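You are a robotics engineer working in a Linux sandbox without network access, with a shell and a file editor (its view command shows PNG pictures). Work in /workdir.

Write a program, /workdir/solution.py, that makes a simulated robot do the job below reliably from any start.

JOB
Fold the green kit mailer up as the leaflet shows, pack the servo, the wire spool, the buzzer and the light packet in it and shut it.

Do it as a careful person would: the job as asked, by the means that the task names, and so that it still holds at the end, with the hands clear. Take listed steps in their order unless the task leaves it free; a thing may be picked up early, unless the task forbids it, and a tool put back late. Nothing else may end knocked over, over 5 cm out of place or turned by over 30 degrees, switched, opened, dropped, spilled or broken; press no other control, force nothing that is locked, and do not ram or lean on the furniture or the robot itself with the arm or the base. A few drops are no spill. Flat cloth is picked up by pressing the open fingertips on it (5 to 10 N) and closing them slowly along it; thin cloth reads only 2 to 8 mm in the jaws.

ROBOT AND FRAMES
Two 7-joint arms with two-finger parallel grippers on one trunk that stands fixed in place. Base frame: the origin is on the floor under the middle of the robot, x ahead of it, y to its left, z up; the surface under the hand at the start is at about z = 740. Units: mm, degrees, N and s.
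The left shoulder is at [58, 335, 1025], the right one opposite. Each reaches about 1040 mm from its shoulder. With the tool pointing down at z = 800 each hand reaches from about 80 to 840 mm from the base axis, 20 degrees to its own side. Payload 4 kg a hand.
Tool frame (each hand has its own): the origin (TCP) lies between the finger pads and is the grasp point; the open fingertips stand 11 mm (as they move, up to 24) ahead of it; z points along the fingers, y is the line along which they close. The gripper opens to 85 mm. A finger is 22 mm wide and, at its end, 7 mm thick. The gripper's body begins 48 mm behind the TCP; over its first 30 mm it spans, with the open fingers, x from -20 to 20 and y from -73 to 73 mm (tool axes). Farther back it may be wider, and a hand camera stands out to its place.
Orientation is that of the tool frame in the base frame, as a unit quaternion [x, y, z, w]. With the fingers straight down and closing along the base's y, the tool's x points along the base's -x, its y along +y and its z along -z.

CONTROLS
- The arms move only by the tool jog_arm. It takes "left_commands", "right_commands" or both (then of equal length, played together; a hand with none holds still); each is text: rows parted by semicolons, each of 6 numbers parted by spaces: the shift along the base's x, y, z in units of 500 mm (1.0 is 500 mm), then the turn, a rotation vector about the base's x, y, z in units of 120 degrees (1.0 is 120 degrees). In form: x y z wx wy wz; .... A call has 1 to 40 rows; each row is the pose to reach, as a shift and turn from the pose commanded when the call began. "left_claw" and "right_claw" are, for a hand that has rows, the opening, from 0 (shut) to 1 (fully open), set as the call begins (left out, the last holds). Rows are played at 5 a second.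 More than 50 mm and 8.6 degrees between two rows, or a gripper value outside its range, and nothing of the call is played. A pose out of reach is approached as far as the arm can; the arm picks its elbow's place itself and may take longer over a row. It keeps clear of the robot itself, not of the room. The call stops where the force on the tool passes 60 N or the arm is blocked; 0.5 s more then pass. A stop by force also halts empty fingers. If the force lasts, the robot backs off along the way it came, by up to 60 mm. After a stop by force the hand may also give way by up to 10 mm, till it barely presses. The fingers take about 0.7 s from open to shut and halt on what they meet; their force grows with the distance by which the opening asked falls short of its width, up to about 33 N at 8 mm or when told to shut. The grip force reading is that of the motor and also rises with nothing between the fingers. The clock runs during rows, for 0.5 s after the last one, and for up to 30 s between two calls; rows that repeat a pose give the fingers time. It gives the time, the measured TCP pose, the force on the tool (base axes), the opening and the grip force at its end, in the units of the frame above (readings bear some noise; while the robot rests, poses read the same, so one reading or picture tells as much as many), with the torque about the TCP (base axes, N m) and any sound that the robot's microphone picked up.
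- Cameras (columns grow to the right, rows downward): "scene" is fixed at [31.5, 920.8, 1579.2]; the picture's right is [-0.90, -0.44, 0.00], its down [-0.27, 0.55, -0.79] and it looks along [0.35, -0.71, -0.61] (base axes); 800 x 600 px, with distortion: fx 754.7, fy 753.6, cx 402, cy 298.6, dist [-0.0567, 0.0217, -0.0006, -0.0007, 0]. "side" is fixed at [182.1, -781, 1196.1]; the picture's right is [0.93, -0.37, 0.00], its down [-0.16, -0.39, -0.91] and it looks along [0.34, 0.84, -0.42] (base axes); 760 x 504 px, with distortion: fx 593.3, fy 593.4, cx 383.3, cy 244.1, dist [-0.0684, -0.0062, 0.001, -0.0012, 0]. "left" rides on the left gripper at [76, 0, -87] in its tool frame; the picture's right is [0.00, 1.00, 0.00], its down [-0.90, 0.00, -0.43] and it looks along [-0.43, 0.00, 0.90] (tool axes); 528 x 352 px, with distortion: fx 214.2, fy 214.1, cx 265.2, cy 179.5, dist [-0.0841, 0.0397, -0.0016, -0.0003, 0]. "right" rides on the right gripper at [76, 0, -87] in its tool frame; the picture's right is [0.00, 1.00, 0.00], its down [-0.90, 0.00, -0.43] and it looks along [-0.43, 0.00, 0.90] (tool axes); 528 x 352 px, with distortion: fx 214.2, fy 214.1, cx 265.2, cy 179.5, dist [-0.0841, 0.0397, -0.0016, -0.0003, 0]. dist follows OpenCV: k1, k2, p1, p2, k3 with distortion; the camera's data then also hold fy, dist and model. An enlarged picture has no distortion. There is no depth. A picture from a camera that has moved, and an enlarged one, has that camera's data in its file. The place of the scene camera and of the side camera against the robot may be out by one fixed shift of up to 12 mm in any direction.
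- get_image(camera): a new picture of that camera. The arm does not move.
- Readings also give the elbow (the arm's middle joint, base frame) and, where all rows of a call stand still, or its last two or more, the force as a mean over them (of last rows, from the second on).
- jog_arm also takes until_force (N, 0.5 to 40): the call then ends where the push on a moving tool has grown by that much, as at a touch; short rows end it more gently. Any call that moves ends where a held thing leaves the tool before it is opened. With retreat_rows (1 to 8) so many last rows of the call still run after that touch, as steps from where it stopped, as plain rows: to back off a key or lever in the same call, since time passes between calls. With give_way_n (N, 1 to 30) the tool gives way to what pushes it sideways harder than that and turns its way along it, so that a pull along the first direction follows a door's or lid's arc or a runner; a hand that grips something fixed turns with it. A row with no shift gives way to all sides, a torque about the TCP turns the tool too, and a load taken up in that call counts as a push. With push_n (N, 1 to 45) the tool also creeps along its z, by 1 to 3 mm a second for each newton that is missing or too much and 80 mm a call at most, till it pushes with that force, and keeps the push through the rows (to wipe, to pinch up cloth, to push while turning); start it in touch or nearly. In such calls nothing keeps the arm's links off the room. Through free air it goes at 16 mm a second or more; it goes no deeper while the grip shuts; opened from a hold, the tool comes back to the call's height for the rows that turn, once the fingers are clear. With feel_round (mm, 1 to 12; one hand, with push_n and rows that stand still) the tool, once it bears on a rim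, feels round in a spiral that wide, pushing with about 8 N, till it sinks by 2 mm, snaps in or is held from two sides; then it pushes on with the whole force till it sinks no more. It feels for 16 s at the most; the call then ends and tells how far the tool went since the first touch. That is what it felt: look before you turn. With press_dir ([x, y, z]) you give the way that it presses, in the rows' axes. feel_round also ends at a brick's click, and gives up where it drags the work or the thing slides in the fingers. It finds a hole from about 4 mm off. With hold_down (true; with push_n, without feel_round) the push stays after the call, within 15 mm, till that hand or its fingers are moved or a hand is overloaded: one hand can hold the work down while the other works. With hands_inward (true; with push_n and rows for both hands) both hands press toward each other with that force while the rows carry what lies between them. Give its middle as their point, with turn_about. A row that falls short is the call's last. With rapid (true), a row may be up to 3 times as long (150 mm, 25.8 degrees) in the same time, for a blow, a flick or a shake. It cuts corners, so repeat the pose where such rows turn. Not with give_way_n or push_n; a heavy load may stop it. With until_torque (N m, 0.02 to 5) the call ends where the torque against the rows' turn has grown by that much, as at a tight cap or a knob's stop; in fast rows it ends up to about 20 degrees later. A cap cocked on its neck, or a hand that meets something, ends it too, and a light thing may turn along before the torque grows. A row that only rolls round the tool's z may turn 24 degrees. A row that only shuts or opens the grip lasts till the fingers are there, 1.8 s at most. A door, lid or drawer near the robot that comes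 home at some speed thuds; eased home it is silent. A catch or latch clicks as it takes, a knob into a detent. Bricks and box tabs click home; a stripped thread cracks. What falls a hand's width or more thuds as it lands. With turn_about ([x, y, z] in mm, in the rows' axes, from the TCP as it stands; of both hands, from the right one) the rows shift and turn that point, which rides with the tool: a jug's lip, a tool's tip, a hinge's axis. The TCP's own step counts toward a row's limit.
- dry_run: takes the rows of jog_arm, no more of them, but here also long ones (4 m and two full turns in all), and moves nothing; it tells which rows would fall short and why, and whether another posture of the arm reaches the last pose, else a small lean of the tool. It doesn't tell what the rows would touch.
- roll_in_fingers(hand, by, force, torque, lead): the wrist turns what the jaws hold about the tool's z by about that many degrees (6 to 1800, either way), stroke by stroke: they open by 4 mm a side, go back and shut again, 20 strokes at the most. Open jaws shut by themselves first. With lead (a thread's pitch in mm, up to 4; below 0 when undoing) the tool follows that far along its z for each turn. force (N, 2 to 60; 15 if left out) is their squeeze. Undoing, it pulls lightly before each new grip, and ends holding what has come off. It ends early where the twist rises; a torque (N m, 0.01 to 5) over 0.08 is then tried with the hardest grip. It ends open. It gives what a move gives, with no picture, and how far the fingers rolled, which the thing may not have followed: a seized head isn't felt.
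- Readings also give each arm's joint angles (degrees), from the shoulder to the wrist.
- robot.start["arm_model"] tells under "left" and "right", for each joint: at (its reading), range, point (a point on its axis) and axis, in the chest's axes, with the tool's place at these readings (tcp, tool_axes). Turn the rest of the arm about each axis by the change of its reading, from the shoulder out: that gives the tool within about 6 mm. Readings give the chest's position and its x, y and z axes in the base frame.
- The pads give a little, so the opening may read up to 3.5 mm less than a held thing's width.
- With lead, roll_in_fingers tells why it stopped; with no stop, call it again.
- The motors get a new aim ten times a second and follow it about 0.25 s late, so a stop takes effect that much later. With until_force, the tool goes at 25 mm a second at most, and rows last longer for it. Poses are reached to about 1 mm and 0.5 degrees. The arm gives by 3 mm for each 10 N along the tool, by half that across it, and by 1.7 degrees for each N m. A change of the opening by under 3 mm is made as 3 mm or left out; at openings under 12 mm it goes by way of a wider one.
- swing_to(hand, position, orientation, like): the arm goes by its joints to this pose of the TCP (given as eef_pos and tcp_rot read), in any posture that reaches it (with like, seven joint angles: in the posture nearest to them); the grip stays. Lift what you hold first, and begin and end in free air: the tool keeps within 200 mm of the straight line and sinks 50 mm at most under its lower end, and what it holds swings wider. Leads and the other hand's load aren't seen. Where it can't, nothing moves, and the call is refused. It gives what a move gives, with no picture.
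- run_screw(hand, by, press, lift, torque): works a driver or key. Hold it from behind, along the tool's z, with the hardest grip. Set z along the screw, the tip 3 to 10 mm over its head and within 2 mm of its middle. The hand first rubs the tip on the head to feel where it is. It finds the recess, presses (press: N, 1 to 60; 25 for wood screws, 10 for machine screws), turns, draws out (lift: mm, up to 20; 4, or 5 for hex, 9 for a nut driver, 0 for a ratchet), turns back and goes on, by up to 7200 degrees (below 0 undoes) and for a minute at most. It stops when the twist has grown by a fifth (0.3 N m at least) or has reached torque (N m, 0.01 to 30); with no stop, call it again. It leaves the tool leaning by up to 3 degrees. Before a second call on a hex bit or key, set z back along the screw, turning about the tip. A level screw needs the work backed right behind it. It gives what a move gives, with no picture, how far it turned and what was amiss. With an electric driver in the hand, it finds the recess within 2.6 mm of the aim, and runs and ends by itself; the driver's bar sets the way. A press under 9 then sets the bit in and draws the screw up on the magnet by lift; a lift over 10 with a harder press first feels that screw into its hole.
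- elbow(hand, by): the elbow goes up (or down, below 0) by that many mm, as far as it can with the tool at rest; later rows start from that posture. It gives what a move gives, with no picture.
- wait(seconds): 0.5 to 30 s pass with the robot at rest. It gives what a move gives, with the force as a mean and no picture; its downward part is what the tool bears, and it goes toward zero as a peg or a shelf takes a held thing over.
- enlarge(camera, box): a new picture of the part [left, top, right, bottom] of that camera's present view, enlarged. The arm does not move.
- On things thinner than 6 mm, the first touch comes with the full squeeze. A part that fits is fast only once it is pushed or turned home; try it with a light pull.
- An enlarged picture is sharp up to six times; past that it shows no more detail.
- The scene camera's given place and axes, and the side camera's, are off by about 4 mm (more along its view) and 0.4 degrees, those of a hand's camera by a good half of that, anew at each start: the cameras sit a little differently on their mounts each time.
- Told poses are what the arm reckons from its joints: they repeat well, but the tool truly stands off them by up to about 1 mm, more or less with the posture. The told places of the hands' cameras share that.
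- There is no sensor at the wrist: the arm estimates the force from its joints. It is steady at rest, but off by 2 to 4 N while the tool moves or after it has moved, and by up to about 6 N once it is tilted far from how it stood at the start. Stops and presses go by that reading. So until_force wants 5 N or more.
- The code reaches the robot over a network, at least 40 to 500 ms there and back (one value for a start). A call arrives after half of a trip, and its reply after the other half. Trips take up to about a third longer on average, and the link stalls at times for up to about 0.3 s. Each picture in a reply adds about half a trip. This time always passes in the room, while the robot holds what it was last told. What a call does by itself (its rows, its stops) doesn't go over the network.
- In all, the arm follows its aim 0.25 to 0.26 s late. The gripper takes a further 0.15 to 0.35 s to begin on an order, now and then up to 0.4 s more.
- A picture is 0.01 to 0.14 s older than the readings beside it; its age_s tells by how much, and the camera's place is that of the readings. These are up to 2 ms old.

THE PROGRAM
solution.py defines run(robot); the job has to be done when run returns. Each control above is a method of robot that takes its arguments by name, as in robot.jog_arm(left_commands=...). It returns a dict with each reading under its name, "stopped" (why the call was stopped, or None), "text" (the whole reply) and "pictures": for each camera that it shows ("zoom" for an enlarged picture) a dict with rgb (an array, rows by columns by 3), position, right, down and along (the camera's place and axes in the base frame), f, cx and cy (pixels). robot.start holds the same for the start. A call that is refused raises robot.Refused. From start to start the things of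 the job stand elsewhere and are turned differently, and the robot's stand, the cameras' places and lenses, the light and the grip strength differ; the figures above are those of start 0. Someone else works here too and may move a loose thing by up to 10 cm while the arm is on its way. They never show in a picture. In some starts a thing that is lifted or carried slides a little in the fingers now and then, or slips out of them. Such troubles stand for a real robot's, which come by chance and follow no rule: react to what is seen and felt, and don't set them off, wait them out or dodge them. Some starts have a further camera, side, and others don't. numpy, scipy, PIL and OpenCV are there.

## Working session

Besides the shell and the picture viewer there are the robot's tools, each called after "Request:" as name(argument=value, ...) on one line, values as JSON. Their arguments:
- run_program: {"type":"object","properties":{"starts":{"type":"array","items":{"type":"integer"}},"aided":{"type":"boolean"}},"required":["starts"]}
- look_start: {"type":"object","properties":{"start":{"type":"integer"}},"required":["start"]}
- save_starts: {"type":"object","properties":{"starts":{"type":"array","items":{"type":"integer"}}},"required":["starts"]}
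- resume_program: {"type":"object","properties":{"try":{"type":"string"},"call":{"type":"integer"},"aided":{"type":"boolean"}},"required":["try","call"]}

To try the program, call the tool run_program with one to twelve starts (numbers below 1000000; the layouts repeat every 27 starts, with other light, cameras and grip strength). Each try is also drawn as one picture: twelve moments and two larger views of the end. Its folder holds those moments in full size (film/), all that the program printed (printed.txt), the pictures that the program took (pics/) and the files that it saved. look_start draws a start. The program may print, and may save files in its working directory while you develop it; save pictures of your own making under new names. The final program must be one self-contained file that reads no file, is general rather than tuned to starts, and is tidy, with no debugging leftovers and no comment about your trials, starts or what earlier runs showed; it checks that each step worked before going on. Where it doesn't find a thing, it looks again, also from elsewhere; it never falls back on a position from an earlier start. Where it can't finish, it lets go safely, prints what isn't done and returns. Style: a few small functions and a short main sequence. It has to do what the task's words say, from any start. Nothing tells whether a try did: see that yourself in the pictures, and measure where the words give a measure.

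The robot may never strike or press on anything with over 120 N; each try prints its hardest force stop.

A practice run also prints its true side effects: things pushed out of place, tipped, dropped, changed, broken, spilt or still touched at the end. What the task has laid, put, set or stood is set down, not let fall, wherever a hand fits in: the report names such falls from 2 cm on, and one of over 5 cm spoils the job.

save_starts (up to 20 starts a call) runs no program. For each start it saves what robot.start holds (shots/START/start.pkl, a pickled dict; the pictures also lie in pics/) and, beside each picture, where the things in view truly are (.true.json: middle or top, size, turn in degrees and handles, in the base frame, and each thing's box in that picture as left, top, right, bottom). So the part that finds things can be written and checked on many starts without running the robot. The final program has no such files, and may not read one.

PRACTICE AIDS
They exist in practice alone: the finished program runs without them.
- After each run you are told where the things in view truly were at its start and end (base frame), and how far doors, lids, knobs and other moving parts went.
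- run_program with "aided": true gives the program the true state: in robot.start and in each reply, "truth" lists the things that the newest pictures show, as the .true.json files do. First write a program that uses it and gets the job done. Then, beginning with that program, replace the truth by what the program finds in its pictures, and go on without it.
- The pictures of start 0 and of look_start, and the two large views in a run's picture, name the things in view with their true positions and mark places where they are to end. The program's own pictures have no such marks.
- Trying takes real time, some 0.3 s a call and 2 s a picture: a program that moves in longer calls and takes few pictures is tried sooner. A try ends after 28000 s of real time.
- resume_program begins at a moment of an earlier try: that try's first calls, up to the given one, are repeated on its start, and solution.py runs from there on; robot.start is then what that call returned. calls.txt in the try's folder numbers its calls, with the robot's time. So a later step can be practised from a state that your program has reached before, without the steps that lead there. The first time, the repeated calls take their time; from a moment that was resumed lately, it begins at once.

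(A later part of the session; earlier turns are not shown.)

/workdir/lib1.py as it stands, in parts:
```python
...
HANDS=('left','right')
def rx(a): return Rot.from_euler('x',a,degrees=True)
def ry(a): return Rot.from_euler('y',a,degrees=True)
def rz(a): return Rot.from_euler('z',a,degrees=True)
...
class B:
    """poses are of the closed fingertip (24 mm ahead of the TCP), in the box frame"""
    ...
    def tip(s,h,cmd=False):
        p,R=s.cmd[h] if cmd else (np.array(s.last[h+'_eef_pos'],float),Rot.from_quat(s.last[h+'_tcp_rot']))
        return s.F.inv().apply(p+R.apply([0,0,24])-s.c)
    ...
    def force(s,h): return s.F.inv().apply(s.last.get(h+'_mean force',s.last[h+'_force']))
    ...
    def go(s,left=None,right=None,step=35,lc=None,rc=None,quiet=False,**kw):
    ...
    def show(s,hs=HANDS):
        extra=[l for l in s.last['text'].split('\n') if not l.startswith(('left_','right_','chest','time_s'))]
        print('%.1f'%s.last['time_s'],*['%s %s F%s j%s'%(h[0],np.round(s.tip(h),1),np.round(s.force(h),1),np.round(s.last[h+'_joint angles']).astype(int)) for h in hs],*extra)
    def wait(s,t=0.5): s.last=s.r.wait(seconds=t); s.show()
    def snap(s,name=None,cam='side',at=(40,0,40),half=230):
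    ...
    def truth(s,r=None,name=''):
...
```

Request:
run_program(starts=[0], aided=true)

```text
start 0: the program ran to its end; ended at 38 s after 28 calls; force stops 0; side effects: kit mailer is still touched; picture: runs/005_start0/film.png
truly, at the start (base frame, mm): green kit mailer middle [407.0, 42.0, 741.0], turned -91.0 degrees; servo middle [498.0, 348.0, 749.0], turned 148.0 degrees; green kit mailer inside top [411.0, 42.0, 743.0], turned -91.0 degrees; wire spool middle [597.0, 232.0, 750.0], turned 51.0 degrees; buzzer middle [467.0, -369.0, 748.0], turned 72.0 degrees; light packet middle [706.0, -250.0, 749.0], turned -162.0 degrees; green kit mailer right back ear middle [492.0, -79.0, 741.0], turned to 0.0 degrees (shut 90.0, open 0.0); green kit mailer left back ear middle [496.0, 161.0, 741.0], turned to 0.0 degrees (shut 90.0, open 0.0); green kit mailer left inner wall middle [411.0, 242.0, 741.0], turned to 0.0 degrees (shut 90.0, open 0.0); green kit mailer right inner wall middle [404.0, -157.0, 741.0], turned to 0.0 degrees (shut 90.0, open 0.0); green kit mailer left lid wing middle [584.0, 150.0, 741.0], turned to 0.0 degrees (shut 90.0, open 0.0); green kit mailer right wall top middle [404.0, -122.0, 741.0], turned to 0.0 degrees (shut 90.0, open 0.0); green kit mailer right lid wing middle [580.0, -71.0, 741.0], turned to 0.0 degrees (shut 90.0, open 0.0); green kit mailer left wall top middle [410.0, 207.0, 741.0], turned to 0.0 degrees (shut 90.0, open 0.0); green kit mailer right outer wall middle [405.0, -88.0, 741.0], turned to -0.0 degrees (shut 90.0, open 0.0); green kit mailer left outer wall middle [410.0, 172.0, 741.0], turned to -0.0 degrees (shut 90.0, open 0.0)
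truly, at the end (base frame, mm): green kit mailer middle [408.0, 42.0, 741.0], turned -91.0 degrees; servo middle [498.0, 348.0, 749.0], turned 148.0 degrees; green kit mailer inside top [412.0, 42.0, 743.0], turned -91.0 degrees; wire spool middle [597.0, 232.0, 750.0], turned 51.0 degrees; buzzer middle [467.0, -369.0, 748.0], turned 72.0 degrees; light packet middle [706.0, -250.0, 749.0], turned -162.0 degrees; green kit mailer right inner wall middle [404.0, -157.0, 742.0], turned to -0.0 degrees (shut 90.0, open 0.0); green kit mailer right wall top middle [405.0, -123.0, 742.0], turned to -0.0 degrees (shut 90.0, open 0.0); green kit mailer left outer wall middle [410.0, 172.0, 741.0], turned to 0.0 degrees (shut 90.0, open 0.0); green kit mailer front wall middle [320.0, 44.0, 741.0], turned to 0.0 degrees (shut 90.0, open 0.0); green kit mailer back wall middle [496.0, 41.0, 741.0], turned to 0.0 degrees (shut 90.0, open 0.0); green kit mailer right outer wall middle [405.0, -88.0, 742.0], turned to 0.0 degrees (shut 90.0, open 0.0); green kit mailer left front ear middle [323.0, 164.0, 742.0], turned to 0.0 degrees (shut 90.0, open 0.0); green kit mailer left back ear middle [496.0, 161.0, 741.0], turned to 0.0 degrees (shut 90.0, open 0.0); green kit mailer left wall top middle [410.0, 207.0, 742.0], turned to -0.0 degrees (shut 90.0, open 0.0); green kit mailer right front ear middle [319.0, -76.0, 742.0], turned to 0.0 degrees (shut 90.0, open 0.0)
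truly, parts that move: green kit mailer right back ear turns from 90 (shut) to 0 (open) degrees: 0 at the start, 0 to 0 on the way, 0 at the end; green kit mailer left back ear turns from 90 (shut) to 0 (open) degrees: 0 at the start, 0 to 0 on the way, 0 at the end; green kit mailer left inner wall turns from 90 (shut) to 0 (open) degrees: 0 at the start, 0 to 0 on the way, -0 at the end; green kit mailer right inner wall turns from 90 (shut) to 0 (open) degrees: 0 at the start, 0 to 0 on the way, -0 at the end; green kit mailer left lid wing turns from 90 (shut) to 0 (open) degrees: 0 at the start, 0 to 0 on the way, 0 at the end; green kit mailer right wall top turns from 90 (shut) to 0 (open) degrees: 0 at the start, 0 to 0 on the way, -0 at the end; green kit mailer right lid wing turns from 90 (shut) to 0 (open) degrees: 0 at the start, 0 to 0 on the way, 0 at the end; green kit mailer left wall top turns from 90 (shut) to 0 (open) degrees: 0 at the start, 0 to 0 on the way, -0 at the end
 right joints allow a turn about the tool's z of: [360.0, -80.0]
20.2 r [   0.4 -239.3    0.7] F[ 0.3 -0.6 -2. ] j[ -1  41 -31 121  43  30 117] right joints allow a turn about the tool's z of: [360.0, -80.0]
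21.5 r [   0.7 -237.9    1. ] F[ 0.4 -0.6 -2.1] j[  0  41 -31 120  43  30 117] right joints allow a turn about the tool's z of: [360.0, -80.0]
22.8 r [-1.000e-01 -2.373e+02  1.000e+00] F[ 1.1 -0.7 -0.5] j[  0  41 -31 121  43  30 117] right joints allow a turn about the tool's z of: [360.0, -80.0]
24.1 r [   0.6 -236.5    0.9] F[-0.1  0.4 -0.8] j[  0  41 -31 120  43  30 117] right joints allow a turn about the tool's z of: [360.0, -80.0]
25.4 r [   0.3 -235.6    1.3] F[-0.5  0.7 -0.4] j[  0  41 -31 120  43  30 116] right joints allow a turn about the tool's z of: [360.0, -80.0]
26.6 r [   0.5 -234.4    1.8] F[-0.4 -0.   1.2] j[  0  41 -31 120  42  30 116] right joints allow a turn about the tool's z of: [360.0, -80.0]
27.9 r [   0.3 -234.     2. ] F[ 0.1 -0.9  2.4] j[  0  41 -31 120  42  30 116] right joints allow a turn about the tool's z of: [360.0, -80.0]
29.2 r [   0.5 -233.7    2.3] F[-0.8 -1.6  3.1] j[  0  41 -31 120  42  30 116] right joints allow a turn about the tool's z of: [360.0, -80.0]
   T touch box [407.0, 42.0, 741.0] yaw -1.0 tilt 0
31.0 r [ 1.000e-01 -2.321e+02  4.300e+00] F[ 0.5  0.5 -1.2] j[  0  41 -31 120  42  30 116] right joints allow a turn about the tool's z of: [360.0, -80.0]
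   T  box [407.0, 42.0, 741.0] yaw -1.0 tilt 0
32.2 r [ 2.000e-01 -2.322e+02  6.500e+00] F[ 0.2 -0.4 -2.2] j[  0  40 -32 120  42  31 117] right joints allow a turn about the tool's z of: [360.0, -80.0]
   T  box [407.0, 42.0, 741.0] yaw -1.0 tilt 0
33.5 r [   0.6 -231.5   11. ] F[ 0.2  1.4 -0.9] j[ -1  40 -32 120  41  32 117] right joints allow a turn about the tool's z of: [360.0, -80.0]
   T  box [407.0, 42.0, 741.0] yaw -1.0 tilt 0
34.8 r [-2.000e-01 -2.317e+02  1.620e+01] F[ 1.3  0.8 -0.5] j[ -1  39 -33 120  40  32 118] right joints allow a turn about the tool's z of: [360.0, -80.0]
   T  box [408.0, 42.0, 741.0] yaw -1.0 tilt 0
36.2 r [   0.4 -230.8   21.5] F[ 0.5  0.3 -1.6] j[ -2  39 -34 119  40  33 118] right joints allow a turn about the tool's z of: [360.0, -80.0]
   T  box [408.0, 42.0, 741.0] yaw -1.0 tilt 0
37.5 r [  -0.4 -229.    30.8] F[-0.3  0.4 -1.3] j[ -2  38 -35 119  38  35 119] right joints allow a turn about the tool's z of: [360.0, -80.0]
   T  box [408.0, 42.0, 741.0] yaw -1.0 tilt 0
   T lift box [408.0, 42.0, 741.0] yaw -1.0 tilt 0
```

```bash
cd /workdir; head -16 runs/005_start0/printed.txt | cut -c1-400
```

```text
3.1 l [ 0.  49.  12.1] F[-0.7  0.9  1. ] j[ 11  45 -36 110  41  39 109] r [  -0.9 -254.8   12.2] F[ 0.1 -0.9  0.1] j[ -4  39 -32 122  42  31 120] left joints allow a turn about the tool's z of: [90.0, -360.0] right joints allow a turn about the tool's z of: [360.0, -80.0]
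4.5 l [-0.2 49.6 11.9] F[-0.1  0.7  0.8] j[ 11  44 -36 110  41  39 109] r [  -0.7 -254.8   12.2] F[ 0.2 -1.   0.2] j[ -4  39 -32 122  42  31 120]
6.6 l [-0.2 49.1  2.7] F[-0.9 -0.1  2.1] j[ 11  46 -35 110  42  38 108] left joints allow a turn about the tool's z of: [90.0, -360.0] stopped in row 6 (left hand): the force on the tool changed by as much as was asked; the commanded pose now lies on the row's line, as far along as the tool got
8.0 l [ 0.1 49.3  2.7] F[-0.5 -0.1  1.7] j[ 11  46 -35 110  42  38 108] r [  -0.7 -254.8   12.2] F[ 0.2 -1.   0.1] j[ -4  39 -32 122  42  31 120]
9.4 l [ 0.1 49.2  2.4] F[-2.7  1.8 12.7] j[ 11  46 -35 110  42  38 108] left joints allow a turn about the tool's z of: [90.0, -360.0]
10.8 l [ 0.1 49.2  2.4] F[-3.   2.1 14.7] j[ 11  46 -35 110  42  38 108] r [  -0.9 -254.8   12.3] F[ 0.3 -1.   0.1] j[ -4  39 -32 122  42  31 120]
13.1 r [  -1.2 -254.6    0. ] F[ 0.7  0.8 -0.7] j[ -3  40 -30 122  43  29 118] right joints allow a turn about the tool's z of: [360.0, -80.0] stopped in row 6 (right hand): the force on the tool changed by as much as was asked; the commanded pose now lies on the row's line, as far along as the tool got
14.4 l [ 0.2 49.2  2.4] F[-2.9  2.  14.7] j[ 11  46 -35 110  42  38 108] r [-1.100e+00 -2.546e+02  1.000e-01] F[ 0.8  1.  -1.1] j[ -3  40 -30 122  43  28 118]
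15.6 r [   0.  -255.1    0.9] F[ 0.5  1.4 -2. ] j[ -3  40 -30 122  43  29 118] right joints allow a turn about the tool's z of: [360.0, -80.0]
16.9 l [ 0.2 49.2  2.4] F[-2.9  2.  14.7] j[ 11  46 -35 110  42  38 108] r [ 1.00e-01 -2.55e+02  9.00e-01] F[ 0.3  1.4 -2.1] j[ -3  40 -30 122  43  29 118]
   T pre box [407.0, 42.0, 741.0] yaw -1.0 tilt 0
19.0 r [   0.3 -240.6    1.3] F[-0.6 -0.8 -2.1] j[ -1  41 -31 121  43  30 117] right joints allow a turn about the tool's z of: [360.0, -80.0]
20.2 r [   0.4 -239.3    0.7] F[ 0.3 -0.6 -2. ] j[ -1  41 -31 121  43  30 117] right joints allow a turn about the tool's z of: [360.0, -80.0]
21.5 r [   0.7 -237.9    1. ] F[ 0.4 -0.6 -2.1] j[  0  41 -31 120  43  30 117] right joints allow a turn about the tool's z of: [360.0, -80.0]
22.8 r [-1.000e-01 -2.373e+02  1.000e+00] F[ 1.1 -0.7 -0.5] j[  0  41 -31 121  43  30 117] right joints allow a turn about the tool's z of: [360.0, -80.0]
24.1 r [   0.6 -236.5    0.9] F[-0.1  0.4 -0.8] j[  0  41 -31 120  43  30 117] right joints allow a turn about the tool's z of: [360.0, -80.0]
```

View /workdir/runs/005_start0/s02_touch.png

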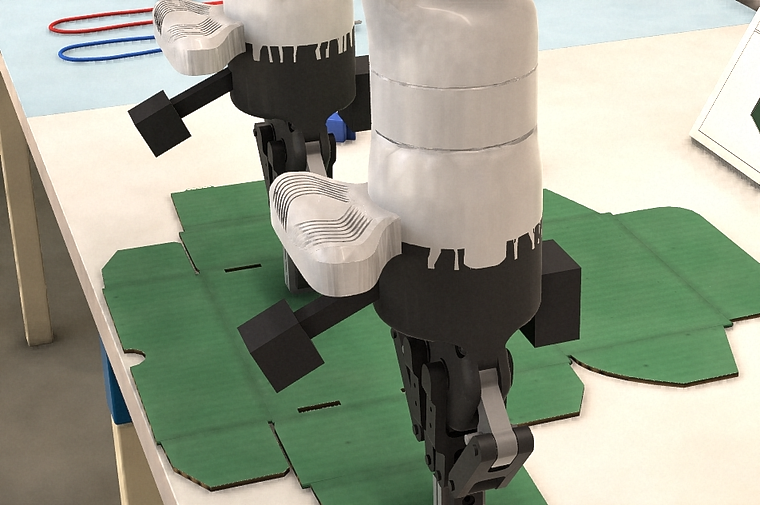

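```bash
cd /workdir; sed -i "s/if not l.startswith(('left_','right_','chest','time_s'))\]/if not l.startswith(('left_','right_','chest','time_s')) and 'joints allow' not in l]/; s/^HANDS=/np.set_printoptions(suppress=True)\nHANDS=/; s/\*extra)/*[e[:60] for e in extra])/" lib1.py
cat lib1.py > solution.py; cat >> solution.py <<'E'
def run(robot):
    b=B(robot,(407,42),-1)
    I=Rot.identity()
    b.go(left=[((0,50,150),I),((0,50,12),I)],right=[((0,-275,150),I),((0,-275,32),rz(-90))],lc=0,rc=0)
    b.snap('tipA',at=(0,-275,45),half=40)
    b.go(left=[(0,50,-5)],step=3,until_force=6)
    b.go(left=[b.tip('left',True)]*3,push_n=15,hold_down=True)
    def trial(name,R,off,claw,dzo):
        # off: contact point relative to closed tip, box frame
        b.go(right=[(np.array([0,-240,25])-off,R)],rc=claw)
        b.go(right=[np.array([0,-240,5])-off])
        b.go(right=[np.array([0,-240,-8])-off],step=3,until_force=6)
        z=b.tip('right')[2]+dzo
        for v in np.arange(-231,-224,1):
            b.go(right=[(0,v-off[1],z)]*2)
            if b.force('right')[1]<-5: break
        b.snap(name+'touch',at=(0,-228,10),half=60)
        v0=b.tip('right',True)[1]
        for dz in (3,6,10,20):
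            b.go(right=[(0,v0+130-np.sqrt(130**2-dz**2),z+dz)]*2); b.truth()
        b.snap(name+'lift',at=(0,-200,10),half=100)
        b.go(right=[(0,v0-25,z+25)]); b.wait(); b.truth()
    trial('A',rz(-90),np.array([0,11,0]),0,0.3)
    R=rx(12)
    trial('B',R,R.apply([0,-42.5,13]),1,0.3)
E
```

```text
(no output)
```

Request:
run_program(starts=[0], aided=true)

```text
start 0: the program ran to its end; ended at 52 s after 38 calls; force stops 0; side effects: kit mailer is still touched; picture: runs/006_start0/film.png
truly, at the start (base frame, mm): green kit mailer middle [407.0, 42.0, 741.0], turned -91.0 degrees; servo middle [498.0, 348.0, 749.0], turned 148.0 degrees; green kit mailer inside top [411.0, 42.0, 743.0], turned -91.0 degrees; wire spool middle [597.0, 232.0, 750.0], turned 51.0 degrees; buzzer middle [467.0, -369.0, 748.0], turned 72.0 degrees; light packet middle [706.0, -250.0, 749.0], turned -162.0 degrees; green kit mailer right back ear middle [492.0, -79.0, 741.0], turned to 0.0 degrees (shut 90.0, open 0.0); green kit mailer left back ear middle [496.0, 161.0, 741.0], turned to 0.0 degrees (shut 90.0, open 0.0); green kit mailer left inner wall middle [411.0, 242.0, 741.0], turned to 0.0 degrees (shut 90.0, open 0.0); green kit mailer right inner wall middle [404.0, -157.0, 741.0], turned to 0.0 degrees (shut 90.0, open 0.0); green kit mailer left lid wing middle [584.0, 150.0, 741.0], turned to 0.0 degrees (shut 90.0, open 0.0); green kit mailer right wall top middle [404.0, -122.0, 741.0], turned to 0.0 degrees (shut 90.0, open 0.0); green kit mailer right lid wing middle [580.0, -71.0, 741.0], turned to 0.0 degrees (shut 90.0, open 0.0); green kit mailer left wall top middle [410.0, 207.0, 741.0], turned to 0.0 degrees (shut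 90.0, open 0.0); green kit mailer right outer wall middle [405.0, -88.0, 741.0], turned to -0.0 degrees (shut 90.0, open 0.0); green kit mailer left outer wall middle [410.0, 172.0, 741.0], turned to -0.0 degrees (shut 90.0, open 0.0)
truly, at the end (base frame, mm): green kit mailer middle [408.0, 43.0, 741.0], turned -91.0 degrees; servo middle [498.0, 348.0, 749.0], turned 148.0 degrees; green kit mailer inside top [412.0, 43.0, 743.0], turned -91.0 degrees; wire spool middle [597.0, 232.0, 750.0], turned 51.0 degrees; buzzer middle [467.0, -369.0, 748.0], turned 72.0 degrees; light packet middle [706.0, -250.0, 749.0], turned -162.0 degrees; green kit mailer right inner wall middle [404.0, -156.0, 742.0], turned to 0.5 degrees (shut 90.0, open 0.0); green kit mailer right wall top middle [404.0, -122.0, 742.0], turned to 0.3 degrees (shut 90.0, open 0.0); green kit mailer left outer wall middle [410.0, 173.0, 742.0], turned to 0.0 degrees (shut 90.0, open 0.0); green kit mailer right outer wall middle [405.0, -87.0, 741.0], turned to -0.0 degrees (shut 90.0, open 0.0); green kit mailer front wall middle [320.0, 45.0, 742.0], turned to 0.0 degrees (shut 90.0, open 0.0); green kit mailer back wall middle [496.0, 41.0, 741.0], turned to 0.0 degrees (shut 90.0, open 0.0); green kit mailer left front ear middle [323.0, 165.0, 742.0], turned to 0.0 degrees (shut 90.0, open 0.0); green kit mailer left back ear middle [497.0, 161.0, 742.0], turned to 0.0 degrees (shut 90.0, open 0.0); green kit mailer left wall top middle [411.0, 208.0, 742.0], turned to -0.0 degrees (shut 90.0, open 0.0); green kit mailer right back ear middle [492.0, -79.0, 742.0], turned to 0.0 degrees (shut 90.0, open 0.0)
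truly, parts that move: green kit mailer right back ear turns from 90 (shut) to 0 (open) degrees: 0 at the start, 0 to 0 on the way, 0 at the end; green kit mailer left back ear turns from 90 (shut) to 0 (open) degrees: 0 at the start, 0 to 0 on the way, 0 at the end; green kit mailer left inner wall turns from 90 (shut) to 0 (open) degrees: 0 at the start, 0 to 0 on the way, -0 at the end; green kit mailer right inner wall turns from 90 (shut) to 0 (open) degrees: 0 at the start, 0 to 5 on the way, 0.5 at the end; green kit mailer left lid wing turns from 90 (shut) to 0 (open) degrees: 0 at the start, 0 to 0 on the way, 0 at the end; green kit mailer right wall top turns from 90 (shut) to 0 (open) degrees: 0 at the start, 0 to 5.3 on the way, 0.3 at the end; green kit mailer right lid wing turns from 90 (shut) to 0 (open) degrees: 0 at the start, 0 to 0 on the way, 0 at the end; green kit mailer left wall top turns from 90 (shut) to 0 (open) degrees: 0 at the start, 0 to 0 on the way, -0 at the end
w -1.0 tilt 0; RWT 1; ROW 2
23.3 r [  -0.4 -239.4    9.9] F[ 0.4 -5.1  0.2] j[ 13  36 -12 121  17  25  51]
   T  box [408.0, 43.0, 741.0] yaw -1.0 tilt 0; RIW 2; RWT 2; ROW 2
24.6 r [  -0.5 -237.8   20.1] F[ 0.2 -5.3 -0.1] j[ 12  34 -13 120  16  27  52]
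   T  box [408.0, 43.0, 741.0] yaw -1.0 tilt 0; RIW 5; RWT 5; ROW 4
   T Alift box [408.0, 43.0, 741.0] yaw -1.0 tilt 0; RIW 5; RWT 5; ROW 4
26.4 r [  -0.2 -261.5   25.6] F[-0.8  1.1 -0.4] j[  8  33 -14 122  16  26  55]
27.8 l [ 0.3 48.7  2.6] F[-1.9  1.9 14.4] j[ 11  46 -35 110  42  38 108] r [  -0.  -261.8   25.4] F[-0.6  1.2 -0.1] j[  8  33 -14 122  17  26  55]
   T  box [408.0, 43.0, 741.0] yaw -1.0 tilt 0
31.3 r [  -0.1 -195.3   20.6] F[-1.6  0.2 -0.1] j[-14  44 -45 122  44  26 118]
32.4 r [  -0.3 -195.5    1.1] F[0.3 1.1 0.7] j[-12  45 -42 122  47  23 116]
34.1 r [   0.2 -195.3   -3.1] F[-0.7  0.6  1.6] j[-11  46 -40 122  48  22 115] stopped in row 4 (right hand): the force on the tool changed
35.4 r [  -0.5 -186.9   -2.9] F[ 0.8 -0.5 -1.2] j[-10  46 -40 122  47  23 114]
36.7 r [  -0.1 -186.2   -3.3] F[ 0.6 -1.5  0.5] j[ -9  46 -40 122  47  23 114]
38.0 r [  -0.6 -184.8   -2.9] F[ 0.6  0.  -1.1] j[ -9  46 -40 122  47  22 114]
39.2 r [  -0.2 -184.    -3.3] F[ 0.6 -1.6  0.1] j[ -9  46 -40 122  47  23 114]
40.5 r [  -0.2 -183.8   -3.3] F[ 0.7 -3.3 -1. ] j[ -9  46 -40 122  47  23 114]
41.8 r [  -0.2 -183.8   -3.4] F[ 1.4 -4.7 -1.1] j[ -9  46 -40 121  47  23 114]
43.1 r [  -0.1 -183.7   -3.5] F[ 0.5 -6.5 -0.3] j[ -8  46 -40 121  47  23 114]
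   T Btouch box [408.0, 43.0, 741.0] yaw -1.0 tilt 0
45.0 r [  -0.8 -183.3   -0.7] F[ 0.2 -5.9 -2.3] j[ -9  46 -41 121  47  23 114]
   T  box [408.0, 43.0, 741.0] yaw -1.0 tilt 0; RIW 1; RWT 1; ROW 1
46.2 r [  -0.5 -183.3    2.2] F[-1.  -5.4 -1.9] j[ -9  45 -41 121  46  24 114]
   T  box [408.0, 43.0, 741.0] yaw -1.0 tilt 0; RIW 1; RWT 1; ROW 2
47.5 r [  -0.7 -183.1    5.9] F[ 1. -4. -1.] j[-10  45 -42 121  46  24 115]
   T  box [408.0, 43.0, 741.0] yaw -1.0 tilt 0; RIW 2; RWT 2; ROW 2
48.7 r [  -0.6 -181.3   16.4] F[-0.7 -4.  -2.4] j[-11  44 -44 121  45  26 115]
   T  box [408.0, 43.0, 741.0] yaw -1.0 tilt 0; RIW 5; RWT 5; ROW 4
   T Blift box [408.0, 43.0, 741.0] yaw -1.0 tilt 0; RIW 5; RWT 5; ROW 4
50.4 r [  -0.2 -205.2   21.4] F[-1.   1.3 -1. ] j[-16  44 -46 122  44  27 119]
51.8 l [ 0.5 48.8  2.4] F[-1.6  1.8 14.5] j[ 11  46 -35 110  42  38 108] r [  -0.2 -205.4   21.2] F[-1.2  1.3 -0.9] j[-16  44 -46 122  44  27 119]
   T  box [408.0, 43.0, 741.0] yaw -1.0 tilt 0
```

```bash
cd /workdir; d=$(ls -d runs/* | tail -1); echo $d; cut -c1-250 $d/printed.txt
```

```text
runs/006_start0
4.4 l [-0.2 49.1 12.4] F[-0.7  0.6  0.6] j[ 11  44 -36 110  41  39 109] r [  -0.7 -274.9   31.8] F[-2.1  0.7 -1.1] j[  5  32 -14 122  16  27  57]
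   T tipA box [407.0, 42.0, 741.0] yaw -1.0 tilt 0
6.9 l [-0.1 48.6  2.9] F[-0.2  0.7  1.9] j[ 11  46 -35 110  42  38 108] stopped in row 5 (left hand): the force on the tool changed 
8.4 l [ 0.  48.4  2.6] F[-2.9  0.9 12.4] j[ 11  46 -35 110  42  38 108]
9.6 r [  -0.4 -251.4   24.8] F[-1.3 -1.6 -0.5] j[ 10  33 -13 121  16  27  54]
10.7 r [  -0.3 -251.2    4.6] F[-1.4 -0.2  0.1] j[ 11  36 -12 122  17  23  53]
12.4 r [  -0.6 -251.7    0.1] F[-0.3  0.1 -0.6] j[ 11  37 -11 122  18  22  53] stopped in row 4 (right hand): the force on the tool changed
13.6 r [   0.2 -241.9    0.5] F[-0.1 -0.9 -0.7] j[ 12  37 -11 122  17  23  52]
15.0 r [   0.5 -240.3    0.3] F[-0.2 -0.5  0.2] j[ 13  37 -11 121  17  23  51]
16.3 r [  -0.2 -240.1    0.2] F[ 0.1 -2.4  0. ] j[ 13  37 -11 122  17  23  51]
17.5 r [  -0.2 -240.1    0.2] F[-0.2 -4.2  0. ] j[ 13  37 -11 121  17  23  51]
18.8 r [  -0.2 -240.     0.2] F[ 0.5 -5.6  0.1] j[ 13  37 -11 121  17  23  51]
   T Atouch box [407.0, 43.0, 741.0] yaw -1.0 tilt 0
20.6 r [  -0.3 -240.     3.2] F[-0.7 -5.8 -0.5] j[ 13  36 -11 121  17  24  51]
   T  box [408.0, 43.0, 741.0] yaw -1.0 tilt 0; ROW 1
21.9 r [  -0.4 -239.5    6. ] F[ 1.9 -4.1 -0.2] j[ 13  36 -11 121  17  24  51]
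   T  box [408.0, 43.0, 741.0] yaw -1.0 tilt 0; RWT 1; ROW 2
23.3 r [  -0.4 -239.4    9.9] F[ 0.4 -5.1  0.2] j[ 13  36 -12 121  17  25  51]
   T  box [408.0, 43.0, 741.0] yaw -1.0 tilt 0; RIW 2; RWT 2; ROW 2
24.6 r [  -0.5 -237.8   20.1] F[ 0.2 -5.3 -0.1] j[ 12  34 -13 120  16  27  52]
   T  box [408.0, 43.0, 741.0] yaw -1.0 tilt 0; RIW 5; RWT 5; ROW 4
   T Alift box [408.0, 43.0, 741.0] yaw -1.0 tilt 0; RIW 5; RWT 5; ROW 4
26.4 r [  -0.2 -261.5   25.6] F[-0.8  1.1 -0.4] j[  8  33 -14 122  16  26  55]
27.8 l [ 0.3 48.7  2.6] F[-1.9  1.9 14.4] j[ 11  46 -35 110  42  38 108] r [  -0.  -261.8   25.4] F[-0.6  1.2 -0.1] j[  8  33 -14 122  17  26  55]
   T  box [408.0, 43.0, 741.0] yaw -1.0 tilt 0
31.3 r [  -0.1 -195.3   20.6] F[-1.6  0.2 -0.1] j[-14  44 -45 122  44  26 118]
32.4 r [  -0.3 -195.5    1.1] F[0.3 1.1 0.7] j[-12  45 -42 122  47  23 116]
34.1 r [   0.2 -195.3   -3.1] F[-0.7  0.6  1.6] j[-11  46 -40 122  48  22 115] stopped in row 4 (right hand): the force on the tool changed
35.4 r [  -0.5 -186.9   -2.9] F[ 0.8 -0.5 -1.2] j[-10  46 -40 122  47  23 114]
36.7 r [  -0.1 -186.2   -3.3] F[ 0.6 -1.5  0.5] j[ -9  46 -40 122  47  23 114]
38.0 r [  -0.6 -184.8   -2.9] F[ 0.6  0.  -1.1] j[ -9  46 -40 122  47  22 114]
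39.2 r [  -0.2 -184.    -3.3] F[ 0.6 -1.6  0.1] j[ -9  46 -40 122  47  23 114]
40.5 r [  -0.2 -183.8   -3.3] F[ 0.7 -3.3 -1. ] j[ -9  46 -40 122  47  23 114]
41.8 r [  -0.2 -183.8   -3.4] F[ 1.4 -4.7 -1.1] j[ -9  46 -40 121  47  23 114]
43.1 r [  -0.1 -183.7   -3.5] F[ 0.5 -6.5 -0.3] j[ -8  46 -40 121  47  23 114]
   T Btouch box [408.0, 43.0, 741.0] yaw -1.0 tilt 0
45.0 r [  -0.8 -183.3   -0.7] F[ 0.2 -5.9 -2.3] j[ -9  46 -41 121  47  23 114]
   T  box [408.0, 43.0, 741.0] yaw -1.0 tilt 0; RIW 1; RWT 1; ROW 1
46.2 r [  -0.5 -183.3    2.2] F[-1.  -5.4 -1.9] j[ -9  45 -41 121  46  24 114]
   T  box [408.0, 43.0, 741.0] yaw -1.0 tilt 0; RIW 1; RWT 1; ROW 2
47.5 r [  -0.7 -183.1    5.9] F[ 1. -4. -1.] j[-10  45 -42 121  46  24 115]
   T  box [408.0, 43.0, 741.0] yaw -1.0 tilt 0; RIW 2; RWT 2; ROW 2
48.7 r [  -0.6 -181.3   16.4] F[-0.7 -4.  -2.4] j[-11  44 -44 121  45  26 115]
   T  box [408.0, 43.0, 741.0] yaw -1.0 tilt 0; RIW 5; RWT 5; ROW 4
   T Blift box [408.0, 43.0, 741.0] yaw -1.0 tilt 0; RIW 5; RWT 5; ROW 4
50.4 r [  -0.2 -205.2   21.4] F[-1.   1.3 -1. ] j[-16  44 -46 122  44  27 119]
51.8 l [ 0.5 48.8  2.4] F[-1.6  1.8 14.5] j[ 11  46 -35 110  42  38 108] r [  -0.2 -205.4   21.2] F[-1.2  1.3 -0.9] j[-16  44 -46 122  44  27 119]
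   T  box [408.0, 43.0, 741.0] yaw -1.0 tilt 0
```

```bash
cd /workdir; python3 - <<'E'
s=open('lib1.py').read()
s=s.replace("def rx(a)","def print(*a):\n    open('log.txt','a').write(' '.join(str(x) for x in a)+'\\n')\ndef rx(a)",1)
open('lib1.py','w').write(s)
E
cat > last.sh <<'E'
d=$(ls -d /workdir/runs/* | sort -V | tail -1); echo $d; cut -c1-${1:-200} $d/log.txt; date
E
chmod +x last.sh
cat lib1.py > solution.py; cat >> solution.py <<'E'
def run(robot):
    b=B(robot,(407,42),-1)
    I=Rot.identity(); H=rx(-20)
    b.go(left=[((20,65,150),H),((20,65,12),H)],right=[((-140,-60,150),I),((-140,-60,12),I)],lc=0,rc=0)
    b.go(left=[(20,65,-5)],step=3,until_force=6)
    b.go(left=[b.tip('left',True)]*3,push_n=15,hold_down=True)
    b.go(right=[(-136,-60,0.5)]*2)
    b.go(right=[(-120,-60,0.5)],step=2,until_force=5)
    p=b.tip('right',True); b.wait()
    r=62.5
    way=[p+[2.0+r-r*np.cos(a),0,r*np.sin(a)] for a in np.radians(np.arange(0,50,5))]
    b.go(right=way); b.snap('a45'); 
    def release():
        q=b.tip('right',True); b.go(right=[(-150,-60,q[2])],quiet=True); b.truth(name='released'); 
    release()
    for th in (60,75,90,105,120,135):
        a=np.radians(th)
        if th<=90: u,z=-56.5-r*np.cos(a)-3-11,35
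        else: u,z=-56.5-45*np.cos(a)-3-11,45*np.sin(a)
        b.go(right=[(-150,-60,z if th>60 else 10),(u,-60,z)],step=15); b.truth(name='push %d'%th)
        release()
        if th in (90,120):
            b.wait(10); b.truth(name='10s')
    b.snap('end')
E
```

```text
(no output)
```

Request:
run_program(starts=[0], aided=true)

```text
start 0: the program ran to its end; ended at 62 s after 24 calls; force stops 0; side effects: kit mailer is still touched; picture: runs/007_start0/film.png
truly, at the start (base frame, mm): green kit mailer middle [407.0, 42.0, 741.0], turned -91.0 degrees; servo middle [498.0, 348.0, 749.0], turned 148.0 degrees; green kit mailer inside top [411.0, 42.0, 743.0], turned -91.0 degrees; wire spool middle [597.0, 232.0, 750.0], turned 51.0 degrees; buzzer middle [467.0, -369.0, 748.0], turned 72.0 degrees; light packet middle [706.0, -250.0, 749.0], turned -162.0 degrees; green kit mailer right back ear middle [492.0, -79.0, 741.0], turned to 0.0 degrees (shut 90.0, open 0.0); green kit mailer left back ear middle [496.0, 161.0, 741.0], turned to 0.0 degrees (shut 90.0, open 0.0); green kit mailer left inner wall middle [411.0, 242.0, 741.0], turned to 0.0 degrees (shut 90.0, open 0.0); green kit mailer right inner wall middle [404.0, -157.0, 741.0], turned to 0.0 degrees (shut 90.0, open 0.0); green kit mailer left lid wing middle [584.0, 150.0, 741.0], turned to 0.0 degrees (shut 90.0, open 0.0); green kit mailer right wall top middle [404.0, -122.0, 741.0], turned to 0.0 degrees (shut 90.0, open 0.0); green kit mailer right lid wing middle [580.0, -71.0, 741.0], turned to 0.0 degrees (shut 90.0, open 0.0); green kit mailer left wall top middle [410.0, 207.0, 741.0], turned to 0.0 degrees (shut 90.0, open 0.0); green kit mailer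 right outer wall middle [405.0, -88.0, 741.0], turned to -0.0 degrees (shut 90.0, open 0.0); green kit mailer left outer wall middle [410.0, 172.0, 741.0], turned to -0.0 degrees (shut 90.0, open 0.0)
truly, at the end (base frame, mm): green kit mailer middle [410.0, 40.0, 741.0], turned -90.0 degrees; servo middle [498.0, 348.0, 749.0], turned 148.0 degrees; green kit mailer inside top [414.0, 40.0, 743.0], turned -90.0 degrees; wire spool middle [597.0, 232.0, 750.0], turned 51.0 degrees; buzzer middle [467.0, -369.0, 748.0], turned 72.0 degrees; light packet middle [706.0, -250.0, 749.0], turned -162.0 degrees; green kit mailer left outer wall middle [410.0, 170.0, 741.0], turned to 0.0 degrees (shut 90.0, open 0.0); green kit mailer left back ear middle [497.0, 160.0, 742.0], turned to 0.0 degrees (shut 90.0, open 0.0); green kit mailer left wall top middle [410.0, 205.0, 742.0], turned to -0.0 degrees (shut 90.0, open 0.0); green kit mailer front wall middle [323.0, 40.0, 742.0], turned to 0.0 degrees (shut 90.0, open 0.0); green kit mailer back wall middle [498.0, 40.0, 741.0], turned to 0.0 degrees (shut 90.0, open 0.0); green kit mailer right front ear middle [324.0, -80.0, 742.0], turned to 0.0 degrees (shut 90.0, open 0.0); green kit mailer left front ear middle [324.0, 160.0, 742.0], turned to 0.0 degrees (shut 90.0, open 0.0); green kit mailer left inner wall middle [410.0, 239.0, 742.0], turned to -0.0 degrees (shut 90.0, open 0.0); green kit mailer left lid wing middle [585.0, 150.0, 741.0], turned to 0.0 degrees (shut 90.0, open 0.0); green kit mailer lid middle [585.0, 40.0, 742.0], turned to -0.0 degrees (shut 90.0, open 0.0)
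truly, parts that move: green kit mailer right back ear turns from 90 (shut) to 0 (open) degrees: 0 at the start, 0 to 0 on the way, 0 at the end; green kit mailer left back ear turns from 90 (shut) to 0 (open) degrees: 0 at the start, 0 to 0 on the way, 0 at the end; green kit mailer left inner wall turns from 90 (shut) to 0 (open) degrees: 0 at the start, 0 to 0 on the way, -0 at the end; green kit mailer right inner wall turns from 90 (shut) to 0 (open) degrees: 0 at the start, 0 to 0 on the way, 0 at the end; green kit mailer left lid wing turns from 90 (shut) to 0 (open) degrees: 0 at the start, 0 to 0 on the way, 0 at the end; green kit mailer right wall top turns from 90 (shut) to 0 (open) degrees: 0 at the start, 0 to 0 on the way, -0 at the end; green kit mailer right lid wing turns from 90 (shut) to 0 (open) degrees: 0 at the start, 0 to 0 on the way, 0 at the end; green kit mailer left wall top turns from 90 (shut) to 0 (open) degrees: 0 at the start, 0 to 0 on the way, -0 at the end
```

```bash
/workdir/last.sh
```

```text
/workdir/runs/007_start0
3.4 l [19.4 64.2 12.5] F[0.2 0.1 0.3] j[-11  47 -41 117  28  20 137] r [-140.8  -59.7   12.2] F[ 1.4  1.2 -0.4] j[ 33  40 -33 119  40  33  84]
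5.2 l [19.7 64.9  4.2] F[-0.4  0.6  2.7] j[-11  48 -40 117  29  19 137] stopped in row 5 (left hand): the force on the tool changed 
6.7 l [20.5 63.8  3.4] F[-2.2  4.  11.5] j[-10  48 -39 117  29  18 137]
8.0 r [-136.7  -60.6    0.8] F[-0.6  1.  -0.4] j[ 34  42 -32 119  42  31  83]
10.3 r [-128.1  -60.8    0.3] F[-0.9 -0.1 -0.7] j[ 33  42 -32 118  42  32  84] stopped in row 7 (right hand): the force on the tool changed
11.6 l [21.7 63.1  3.2] F[-1.4  4.7 15.1] j[-10  48 -39 117  29  18 136] r [-128.3  -60.9    0.4] F[-0.9 -0.  -0.5] j[ 33  42 -32 118  42  32  84]
14.5 r [-108.1  -60.7   44.9] F[-0.4 -0.3 -1. ] j[ 26  38 -38 114  36  40  92]
   T a45 box [410.0, 40.0, 741.0] yaw 0.0 tilt 0
   T released box [410.0, 40.0, 741.0] yaw 0.0 tilt 0
18.7 r [-101.8  -59.9   35.9] F[-0.8 -0.4 -1.7] j[ 26  40 -38 114  38  39  91]
   T push 60 box [410.0, 40.0, 741.0] yaw 0.0 tilt 0
   T released box [410.0, 40.0, 741.0] yaw 0.0 tilt 0
22.0 r [-87.3 -60.1  35.3] F[-0.6  0.7 -1. ] j[ 24  41 -38 112  38  40  93]
   T push 75 box [410.0, 40.0, 741.0] yaw 0.0 tilt 0
   T released box [410.0, 40.0, 741.0] yaw 0.0 tilt 0
25.6 r [-70.6 -59.6  35.3] F[-1.   0.4  0.4] j[ 23  42 -38 110  38  42  95]
   T push 90 box [410.0, 40.0, 741.0] yaw 0.0 tilt 0
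   T released box [410.0, 40.0, 741.0] yaw 0.0 tilt 0
37.9 l [21.7 62.6  3.2] F[-1.4  4.  14.8] j[-10  48 -39 117  29  18 136] r [-149.8  -59.7   35. ] F[ 1.2  0.5 -0. ] j[ 32  38 -36 119  38  36  84]
   T 10s box [410.0, 40.0, 741.0] yaw 0.0 tilt 0
40.3 r [-58.8 -60.4  43.6] F[-1.1 -0.  -0.7] j[ 22  42 -39 108  37  44  98]
   T push 105 box [410.0, 40.0, 741.0] yaw 0.0 tilt 0
   T released box [410.0, 40.0, 741.0] yaw 0.0 tilt 0
44.3 r [-48.3 -60.   38.7] F[-0.5 -0.  -0.3] j[ 21  43 -39 107  38  44  99]
   T push 120 box [410.0, 40.0, 741.0] yaw 0.0 tilt 0
   T released box [410.0, 40.0, 741.0] yaw 0.0 tilt 0
56.6 l [21.7 62.3  3.3] F[-1.3  3.6 14.7] j[-10  48 -39 117  29  18 136] r [-150.   -59.7   39.2] F[ 0.  0. -0.] j[ 31  37 -38 118  38  37  84]
   T 10s box [410.0, 40.0, 741.0] yaw 0.0 tilt 0
59.2 r [-38.5 -60.   32.1] F[-0.6  0.3 -1.2] j[ 21  44 -38 106  38  44 100]
   T push 135 box [410.0, 40.0, 741.0] yaw 0.0 tilt 0
   T released box [410.0, 40.0, 741.0] yaw 0.0 tilt 0
   T end box [410.0, 40.0, 741.0] yaw 0.0 tilt 0
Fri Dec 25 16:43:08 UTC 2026
```

```bash
cd /workdir; cat lib1.py > solution.py; cat >> solution.py <<'E'
def run(robot):
    b=B(robot,(407,42),-1)
    I=Rot.identity(); H=rx(-20)
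    b.go(left=[((20,65,150),H),((20,65,12),H)],right=[((-140,-60,150),I),((-140,-60,12),I)],lc=0,rc=0)
    b.go(left=[(20,65,4),(20,65,-1),(20,65,-5),(20,65,-5)]); b.truth()
    b.go(right=[(-136,-60,0.3)]*2)
    b.go(right=[(-126,-60,0.3)]*2,step=3); b.truth()
    p=b.tip('right',True); b.wait()
    r=62.5
    for angs in ([2,4,6],[9,12,15],[20,25,30],[35,40,45]):
        b.go(right=[p+[r-r*np.cos(a),0,r*np.sin(a)] for a in np.radians(angs)]); b.snap('a%d'%angs[-1],at=(-90,-30,30),half=120); 
    def release():
        q=b.tip('right',True); b.go(right=[(-150,-60,q[2])],quiet=True); b.truth(name='released'); 
    release()
    for th in (60,75,90,105,120,135):
        a=np.radians(th)
        if th<=90: u,z=-56.5-r*np.cos(a)-3-11,35
        else: u,z=-56.5-45*np.cos(a)-3-11,45*np.sin(a)
        b.go(right=[(-150,-60,z if th>60 else 10),(u,-60,z)],step=15); b.truth(name='push %d'%th)
        release()
        if th in (90,120):
            b.wait(10); b.truth(name='10s')
    b.snap('end')
E
```

```text
(no output)
```

Request:
run_program(starts=[0], aided=true)

```text
start 0: the program ran to its end; ended at 64 s after 29 calls; force stops 0; side effects: kit mailer is still touched; picture: runs/008_start0/film.png
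truly, at the start (base frame, mm): green kit mailer middle [407.0, 42.0, 741.0], turned -91.0 degrees; servo middle [498.0, 348.0, 749.0], turned 148.0 degrees; green kit mailer inside top [411.0, 42.0, 743.0], turned -91.0 degrees; wire spool middle [597.0, 232.0, 750.0], turned 51.0 degrees; buzzer middle [467.0, -369.0, 748.0], turned 72.0 degrees; light packet middle [706.0, -250.0, 749.0], turned -162.0 degrees; green kit mailer right back ear middle [492.0, -79.0, 741.0], turned to 0.0 degrees (shut 90.0, open 0.0); green kit mailer left back ear middle [496.0, 161.0, 741.0], turned to 0.0 degrees (shut 90.0, open 0.0); green kit mailer left inner wall middle [411.0, 242.0, 741.0], turned to 0.0 degrees (shut 90.0, open 0.0); green kit mailer right inner wall middle [404.0, -157.0, 741.0], turned to 0.0 degrees (shut 90.0, open 0.0); green kit mailer left lid wing middle [584.0, 150.0, 741.0], turned to 0.0 degrees (shut 90.0, open 0.0); green kit mailer right wall top middle [404.0, -122.0, 741.0], turned to 0.0 degrees (shut 90.0, open 0.0); green kit mailer right lid wing middle [580.0, -71.0, 741.0], turned to 0.0 degrees (shut 90.0, open 0.0); green kit mailer left wall top middle [410.0, 207.0, 741.0], turned to 0.0 degrees (shut 90.0, open 0.0); green kit mailer right outer wall middle [405.0, -88.0, 741.0], turned to -0.0 degrees (shut 90.0, open 0.0); green kit mailer left outer wall middle [410.0, 172.0, 741.0], turned to -0.0 degrees (shut 90.0, open 0.0)
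truly, at the end (base frame, mm): green kit mailer middle [409.0, 41.0, 741.0], turned -90.0 degrees; servo middle [498.0, 348.0, 749.0], turned 148.0 degrees; green kit mailer inside top [413.0, 41.0, 743.0], turned -90.0 degrees; wire spool middle [597.0, 232.0, 750.0], turned 51.0 degrees; buzzer middle [467.0, -369.0, 748.0], turned 72.0 degrees; light packet middle [706.0, -250.0, 749.0], turned -162.0 degrees; green kit mailer left outer wall middle [410.0, 171.0, 742.0], turned to 0.0 degrees (shut 90.0, open 0.0); green kit mailer left back ear middle [497.0, 161.0, 742.0], turned to 0.0 degrees (shut 90.0, open 0.0); green kit mailer left wall top middle [410.0, 206.0, 742.0], turned to -0.0 degrees (shut 90.0, open 0.0); green kit mailer front wall middle [322.0, 42.0, 742.0], turned to 0.8 degrees (shut 90.0, open 0.0); green kit mailer back wall middle [498.0, 41.0, 741.0], turned to 0.0 degrees (shut 90.0, open 0.0); green kit mailer right front ear middle [322.0, -78.0, 742.0], turned to 0.0 degrees (shut 90.0, open 0.0); green kit mailer left front ear middle [323.0, 162.0, 742.0], turned to 0.0 degrees (shut 90.0, open 0.0); green kit mailer left inner wall middle [410.0, 240.0, 742.0], turned to -0.0 degrees (shut 90.0, open 0.0); green kit mailer left lid wing middle [585.0, 151.0, 741.0], turned to 0.0 degrees (shut 90.0, open 0.0); green kit mailer lid middle [584.0, 40.0, 742.0], turned to -0.0 degrees (shut 90.0, open 0.0)
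truly, parts that move: green kit mailer right back ear turns from 90 (shut) to 0 (open) degrees: 0 at the start, 0 to 0 on the way, 0 at the end; green kit mailer left back ear turns from 90 (shut) to 0 (open) degrees: 0 at the start, 0 to 0 on the way, 0 at the end; green kit mailer left inner wall turns from 90 (shut) to 0 (open) degrees: 0 at the start, 0 to 0 on the way, -0 at the end; green kit mailer right inner wall turns from 90 (shut) to 0 (open) degrees: 0 at the start, 0 to 0 on the way, 0 at the end; green kit mailer left lid wing turns from 90 (shut) to 0 (open) degrees: 0 at the start, 0 to 0 on the way, 0 at the end; green kit mailer right wall top turns from 90 (shut) to 0 (open) degrees: 0 at the start, 0 to 0 on the way, 0 at the end; green kit mailer right lid wing turns from 90 (shut) to 0 (open) degrees: 0 at the start, 0 to 0 on the way, 0 at the end; green kit mailer left wall top turns from 90 (shut) to 0 (open) degrees: 0 at the start, 0 to 0 on the way, -0 at the end
```

```bash
/workdir/last.sh
```

```text
/workdir/runs/008_start0
3.4 l [19.2 64.3 12.2] F[-0.2  0.1  0.2] j[-11  47 -41 117  28  20 137] r [-140.5  -60.1   12.2] F[ 0.9  0.9 -0.2] j[ 33  40 -33 119  40  33  84]
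5.0 l [20.3 65.3  3. ] F[-3.8  3.9 20.6] j[-11  48 -39 117  29  18 136]
   T  box [407.0, 42.0, 741.0] yaw -1.0 tilt 0
6.3 r [-136.9  -60.3    0.1] F[-0.1  0.4 -0.1] j[ 34  42 -31 119  42  31  83]
8.2 r [-128.6  -60.6    0.6] F[-4.1  0.   1.3] j[ 32  42 -32 118  42  32  84]
   T  box [408.0, 42.0, 741.0] yaw -1.0 tilt 0
9.6 l [20.9 65.   3.2] F[-2.7  2.4 20.2] j[-11  48 -39 117  29  18 137] r [-128.5  -60.6    0.6] F[-4.1 -0.   1.4] j[ 32  42 -32 118  42  32  84]
11.1 r [-127.6  -60.7    6.3] F[-3.6 -0.3  0.4] j[ 32  42 -33 117  41  33  85]
   T a6 box [409.0, 42.0, 741.0] yaw 0.0 tilt 0; FW 4
13.2 r [-124.5  -59.9   16.6] F[ 0.  -0.1  0.3] j[ 31  41 -34 117  40  34  86]
   T a15 box [409.0, 42.0, 741.0] yaw 0.0 tilt 0; FW 1
15.1 r [-118.1  -60.3   32.1] F[-0.6  0.3  0.3] j[ 28  39 -36 116  38  37  89]
   T a30 box [409.0, 42.0, 741.0] yaw 0.0 tilt 0; FW 1
17.3 r [-108.   -59.7   45. ] F[-1.2  0.6 -1.8] j[ 26  38 -38 114  37  40  92]
   T a45 box [409.0, 42.0, 741.0] yaw 0.0 tilt 0; FW 1
   T released box [409.0, 42.0, 741.0] yaw 0.0 tilt 0; FW 1
21.3 r [-102.3  -59.9   35. ] F[ 0.2  0.5 -1.6] j[ 26  40 -38 114  38  39  91]
   T push 60 box [409.0, 42.0, 741.0] yaw 0.0 tilt 0; FW 1
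   T released box [409.0, 42.0, 741.0] yaw 0.0 tilt 0; FW 1
24.7 r [-86.8 -59.9  35.1] F[ 0.8 -1.4  0.9] j[ 25  41 -37 112  37  40  94]
   T push 75 box [409.0, 42.0, 741.0] yaw 0.0 tilt 0; FW 1
   T released box [409.0, 42.0, 741.0] yaw 0.0 tilt 0; FW 1
28.2 r [-70.9 -60.2  35.2] F[-0.1  0.7 -1. ] j[ 23  42 -37 110  37  41  96]
   T push 90 box [409.0, 41.0, 741.0] yaw 0.0 tilt 0; FW 1
   T released box [409.0, 41.0, 741.0] yaw 0.0 tilt 0; FW 1
40.5 l [21.7 64.2  3.1] F[-2.1  1.6 20. ] j[-11  48 -39 117  29  18 137] r [-150.4  -60.4   35.4] F[-0.9 -1.2  0.4] j[ 32  37 -36 119  38  36  84]
   T 10s box [409.0, 41.0, 741.0] yaw 0.0 tilt 0; FW 1
43.0 r [-59.7 -59.7  43.5] F[-0.3 -0.   0.3] j[ 22  42 -39 108  37  44  98]
   T push 105 box [409.0, 41.0, 741.0] yaw 0.0 tilt 0; FW 1
   T released box [409.0, 41.0, 741.0] yaw 0.0 tilt 0; FW 1
47.0 r [-48.7 -60.   39. ] F[ 1.   0.4 -0.7] j[ 21  42 -38 107  37  44 100]
   T push 120 box [409.0, 41.0, 741.0] yaw 0.0 tilt 0; FW 1
   T released box [409.0, 41.0, 741.0] yaw 0.0 tilt 0; FW 1
59.4 l [21.8 64.   3.1] F[-1.8  1.3 19.8] j[-11  48 -39 117  29  18 137] r [-150.7  -60.3   38.9] F[-0.5 -0.  -2.8] j[ 32  37 -37 119  37  36  85]
   T 10s box [409.0, 41.0, 741.0] yaw 0.0 tilt 0; FW 1
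62.0 r [-39.9 -60.8  31.8] F[-0.5  0.2 -1. ] j[ 21  44 -38 106  38  44 100]
   T push 135 box [409.0, 41.0, 741.0] yaw 0.0 tilt 0; FW 1
   T released box [409.0, 41.0, 741.0] yaw 0.0 tilt 0; FW 1
   T end box [409.0, 41.0, 741.0] yaw 0.0 tilt 0; FW 1
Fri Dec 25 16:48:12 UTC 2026
```

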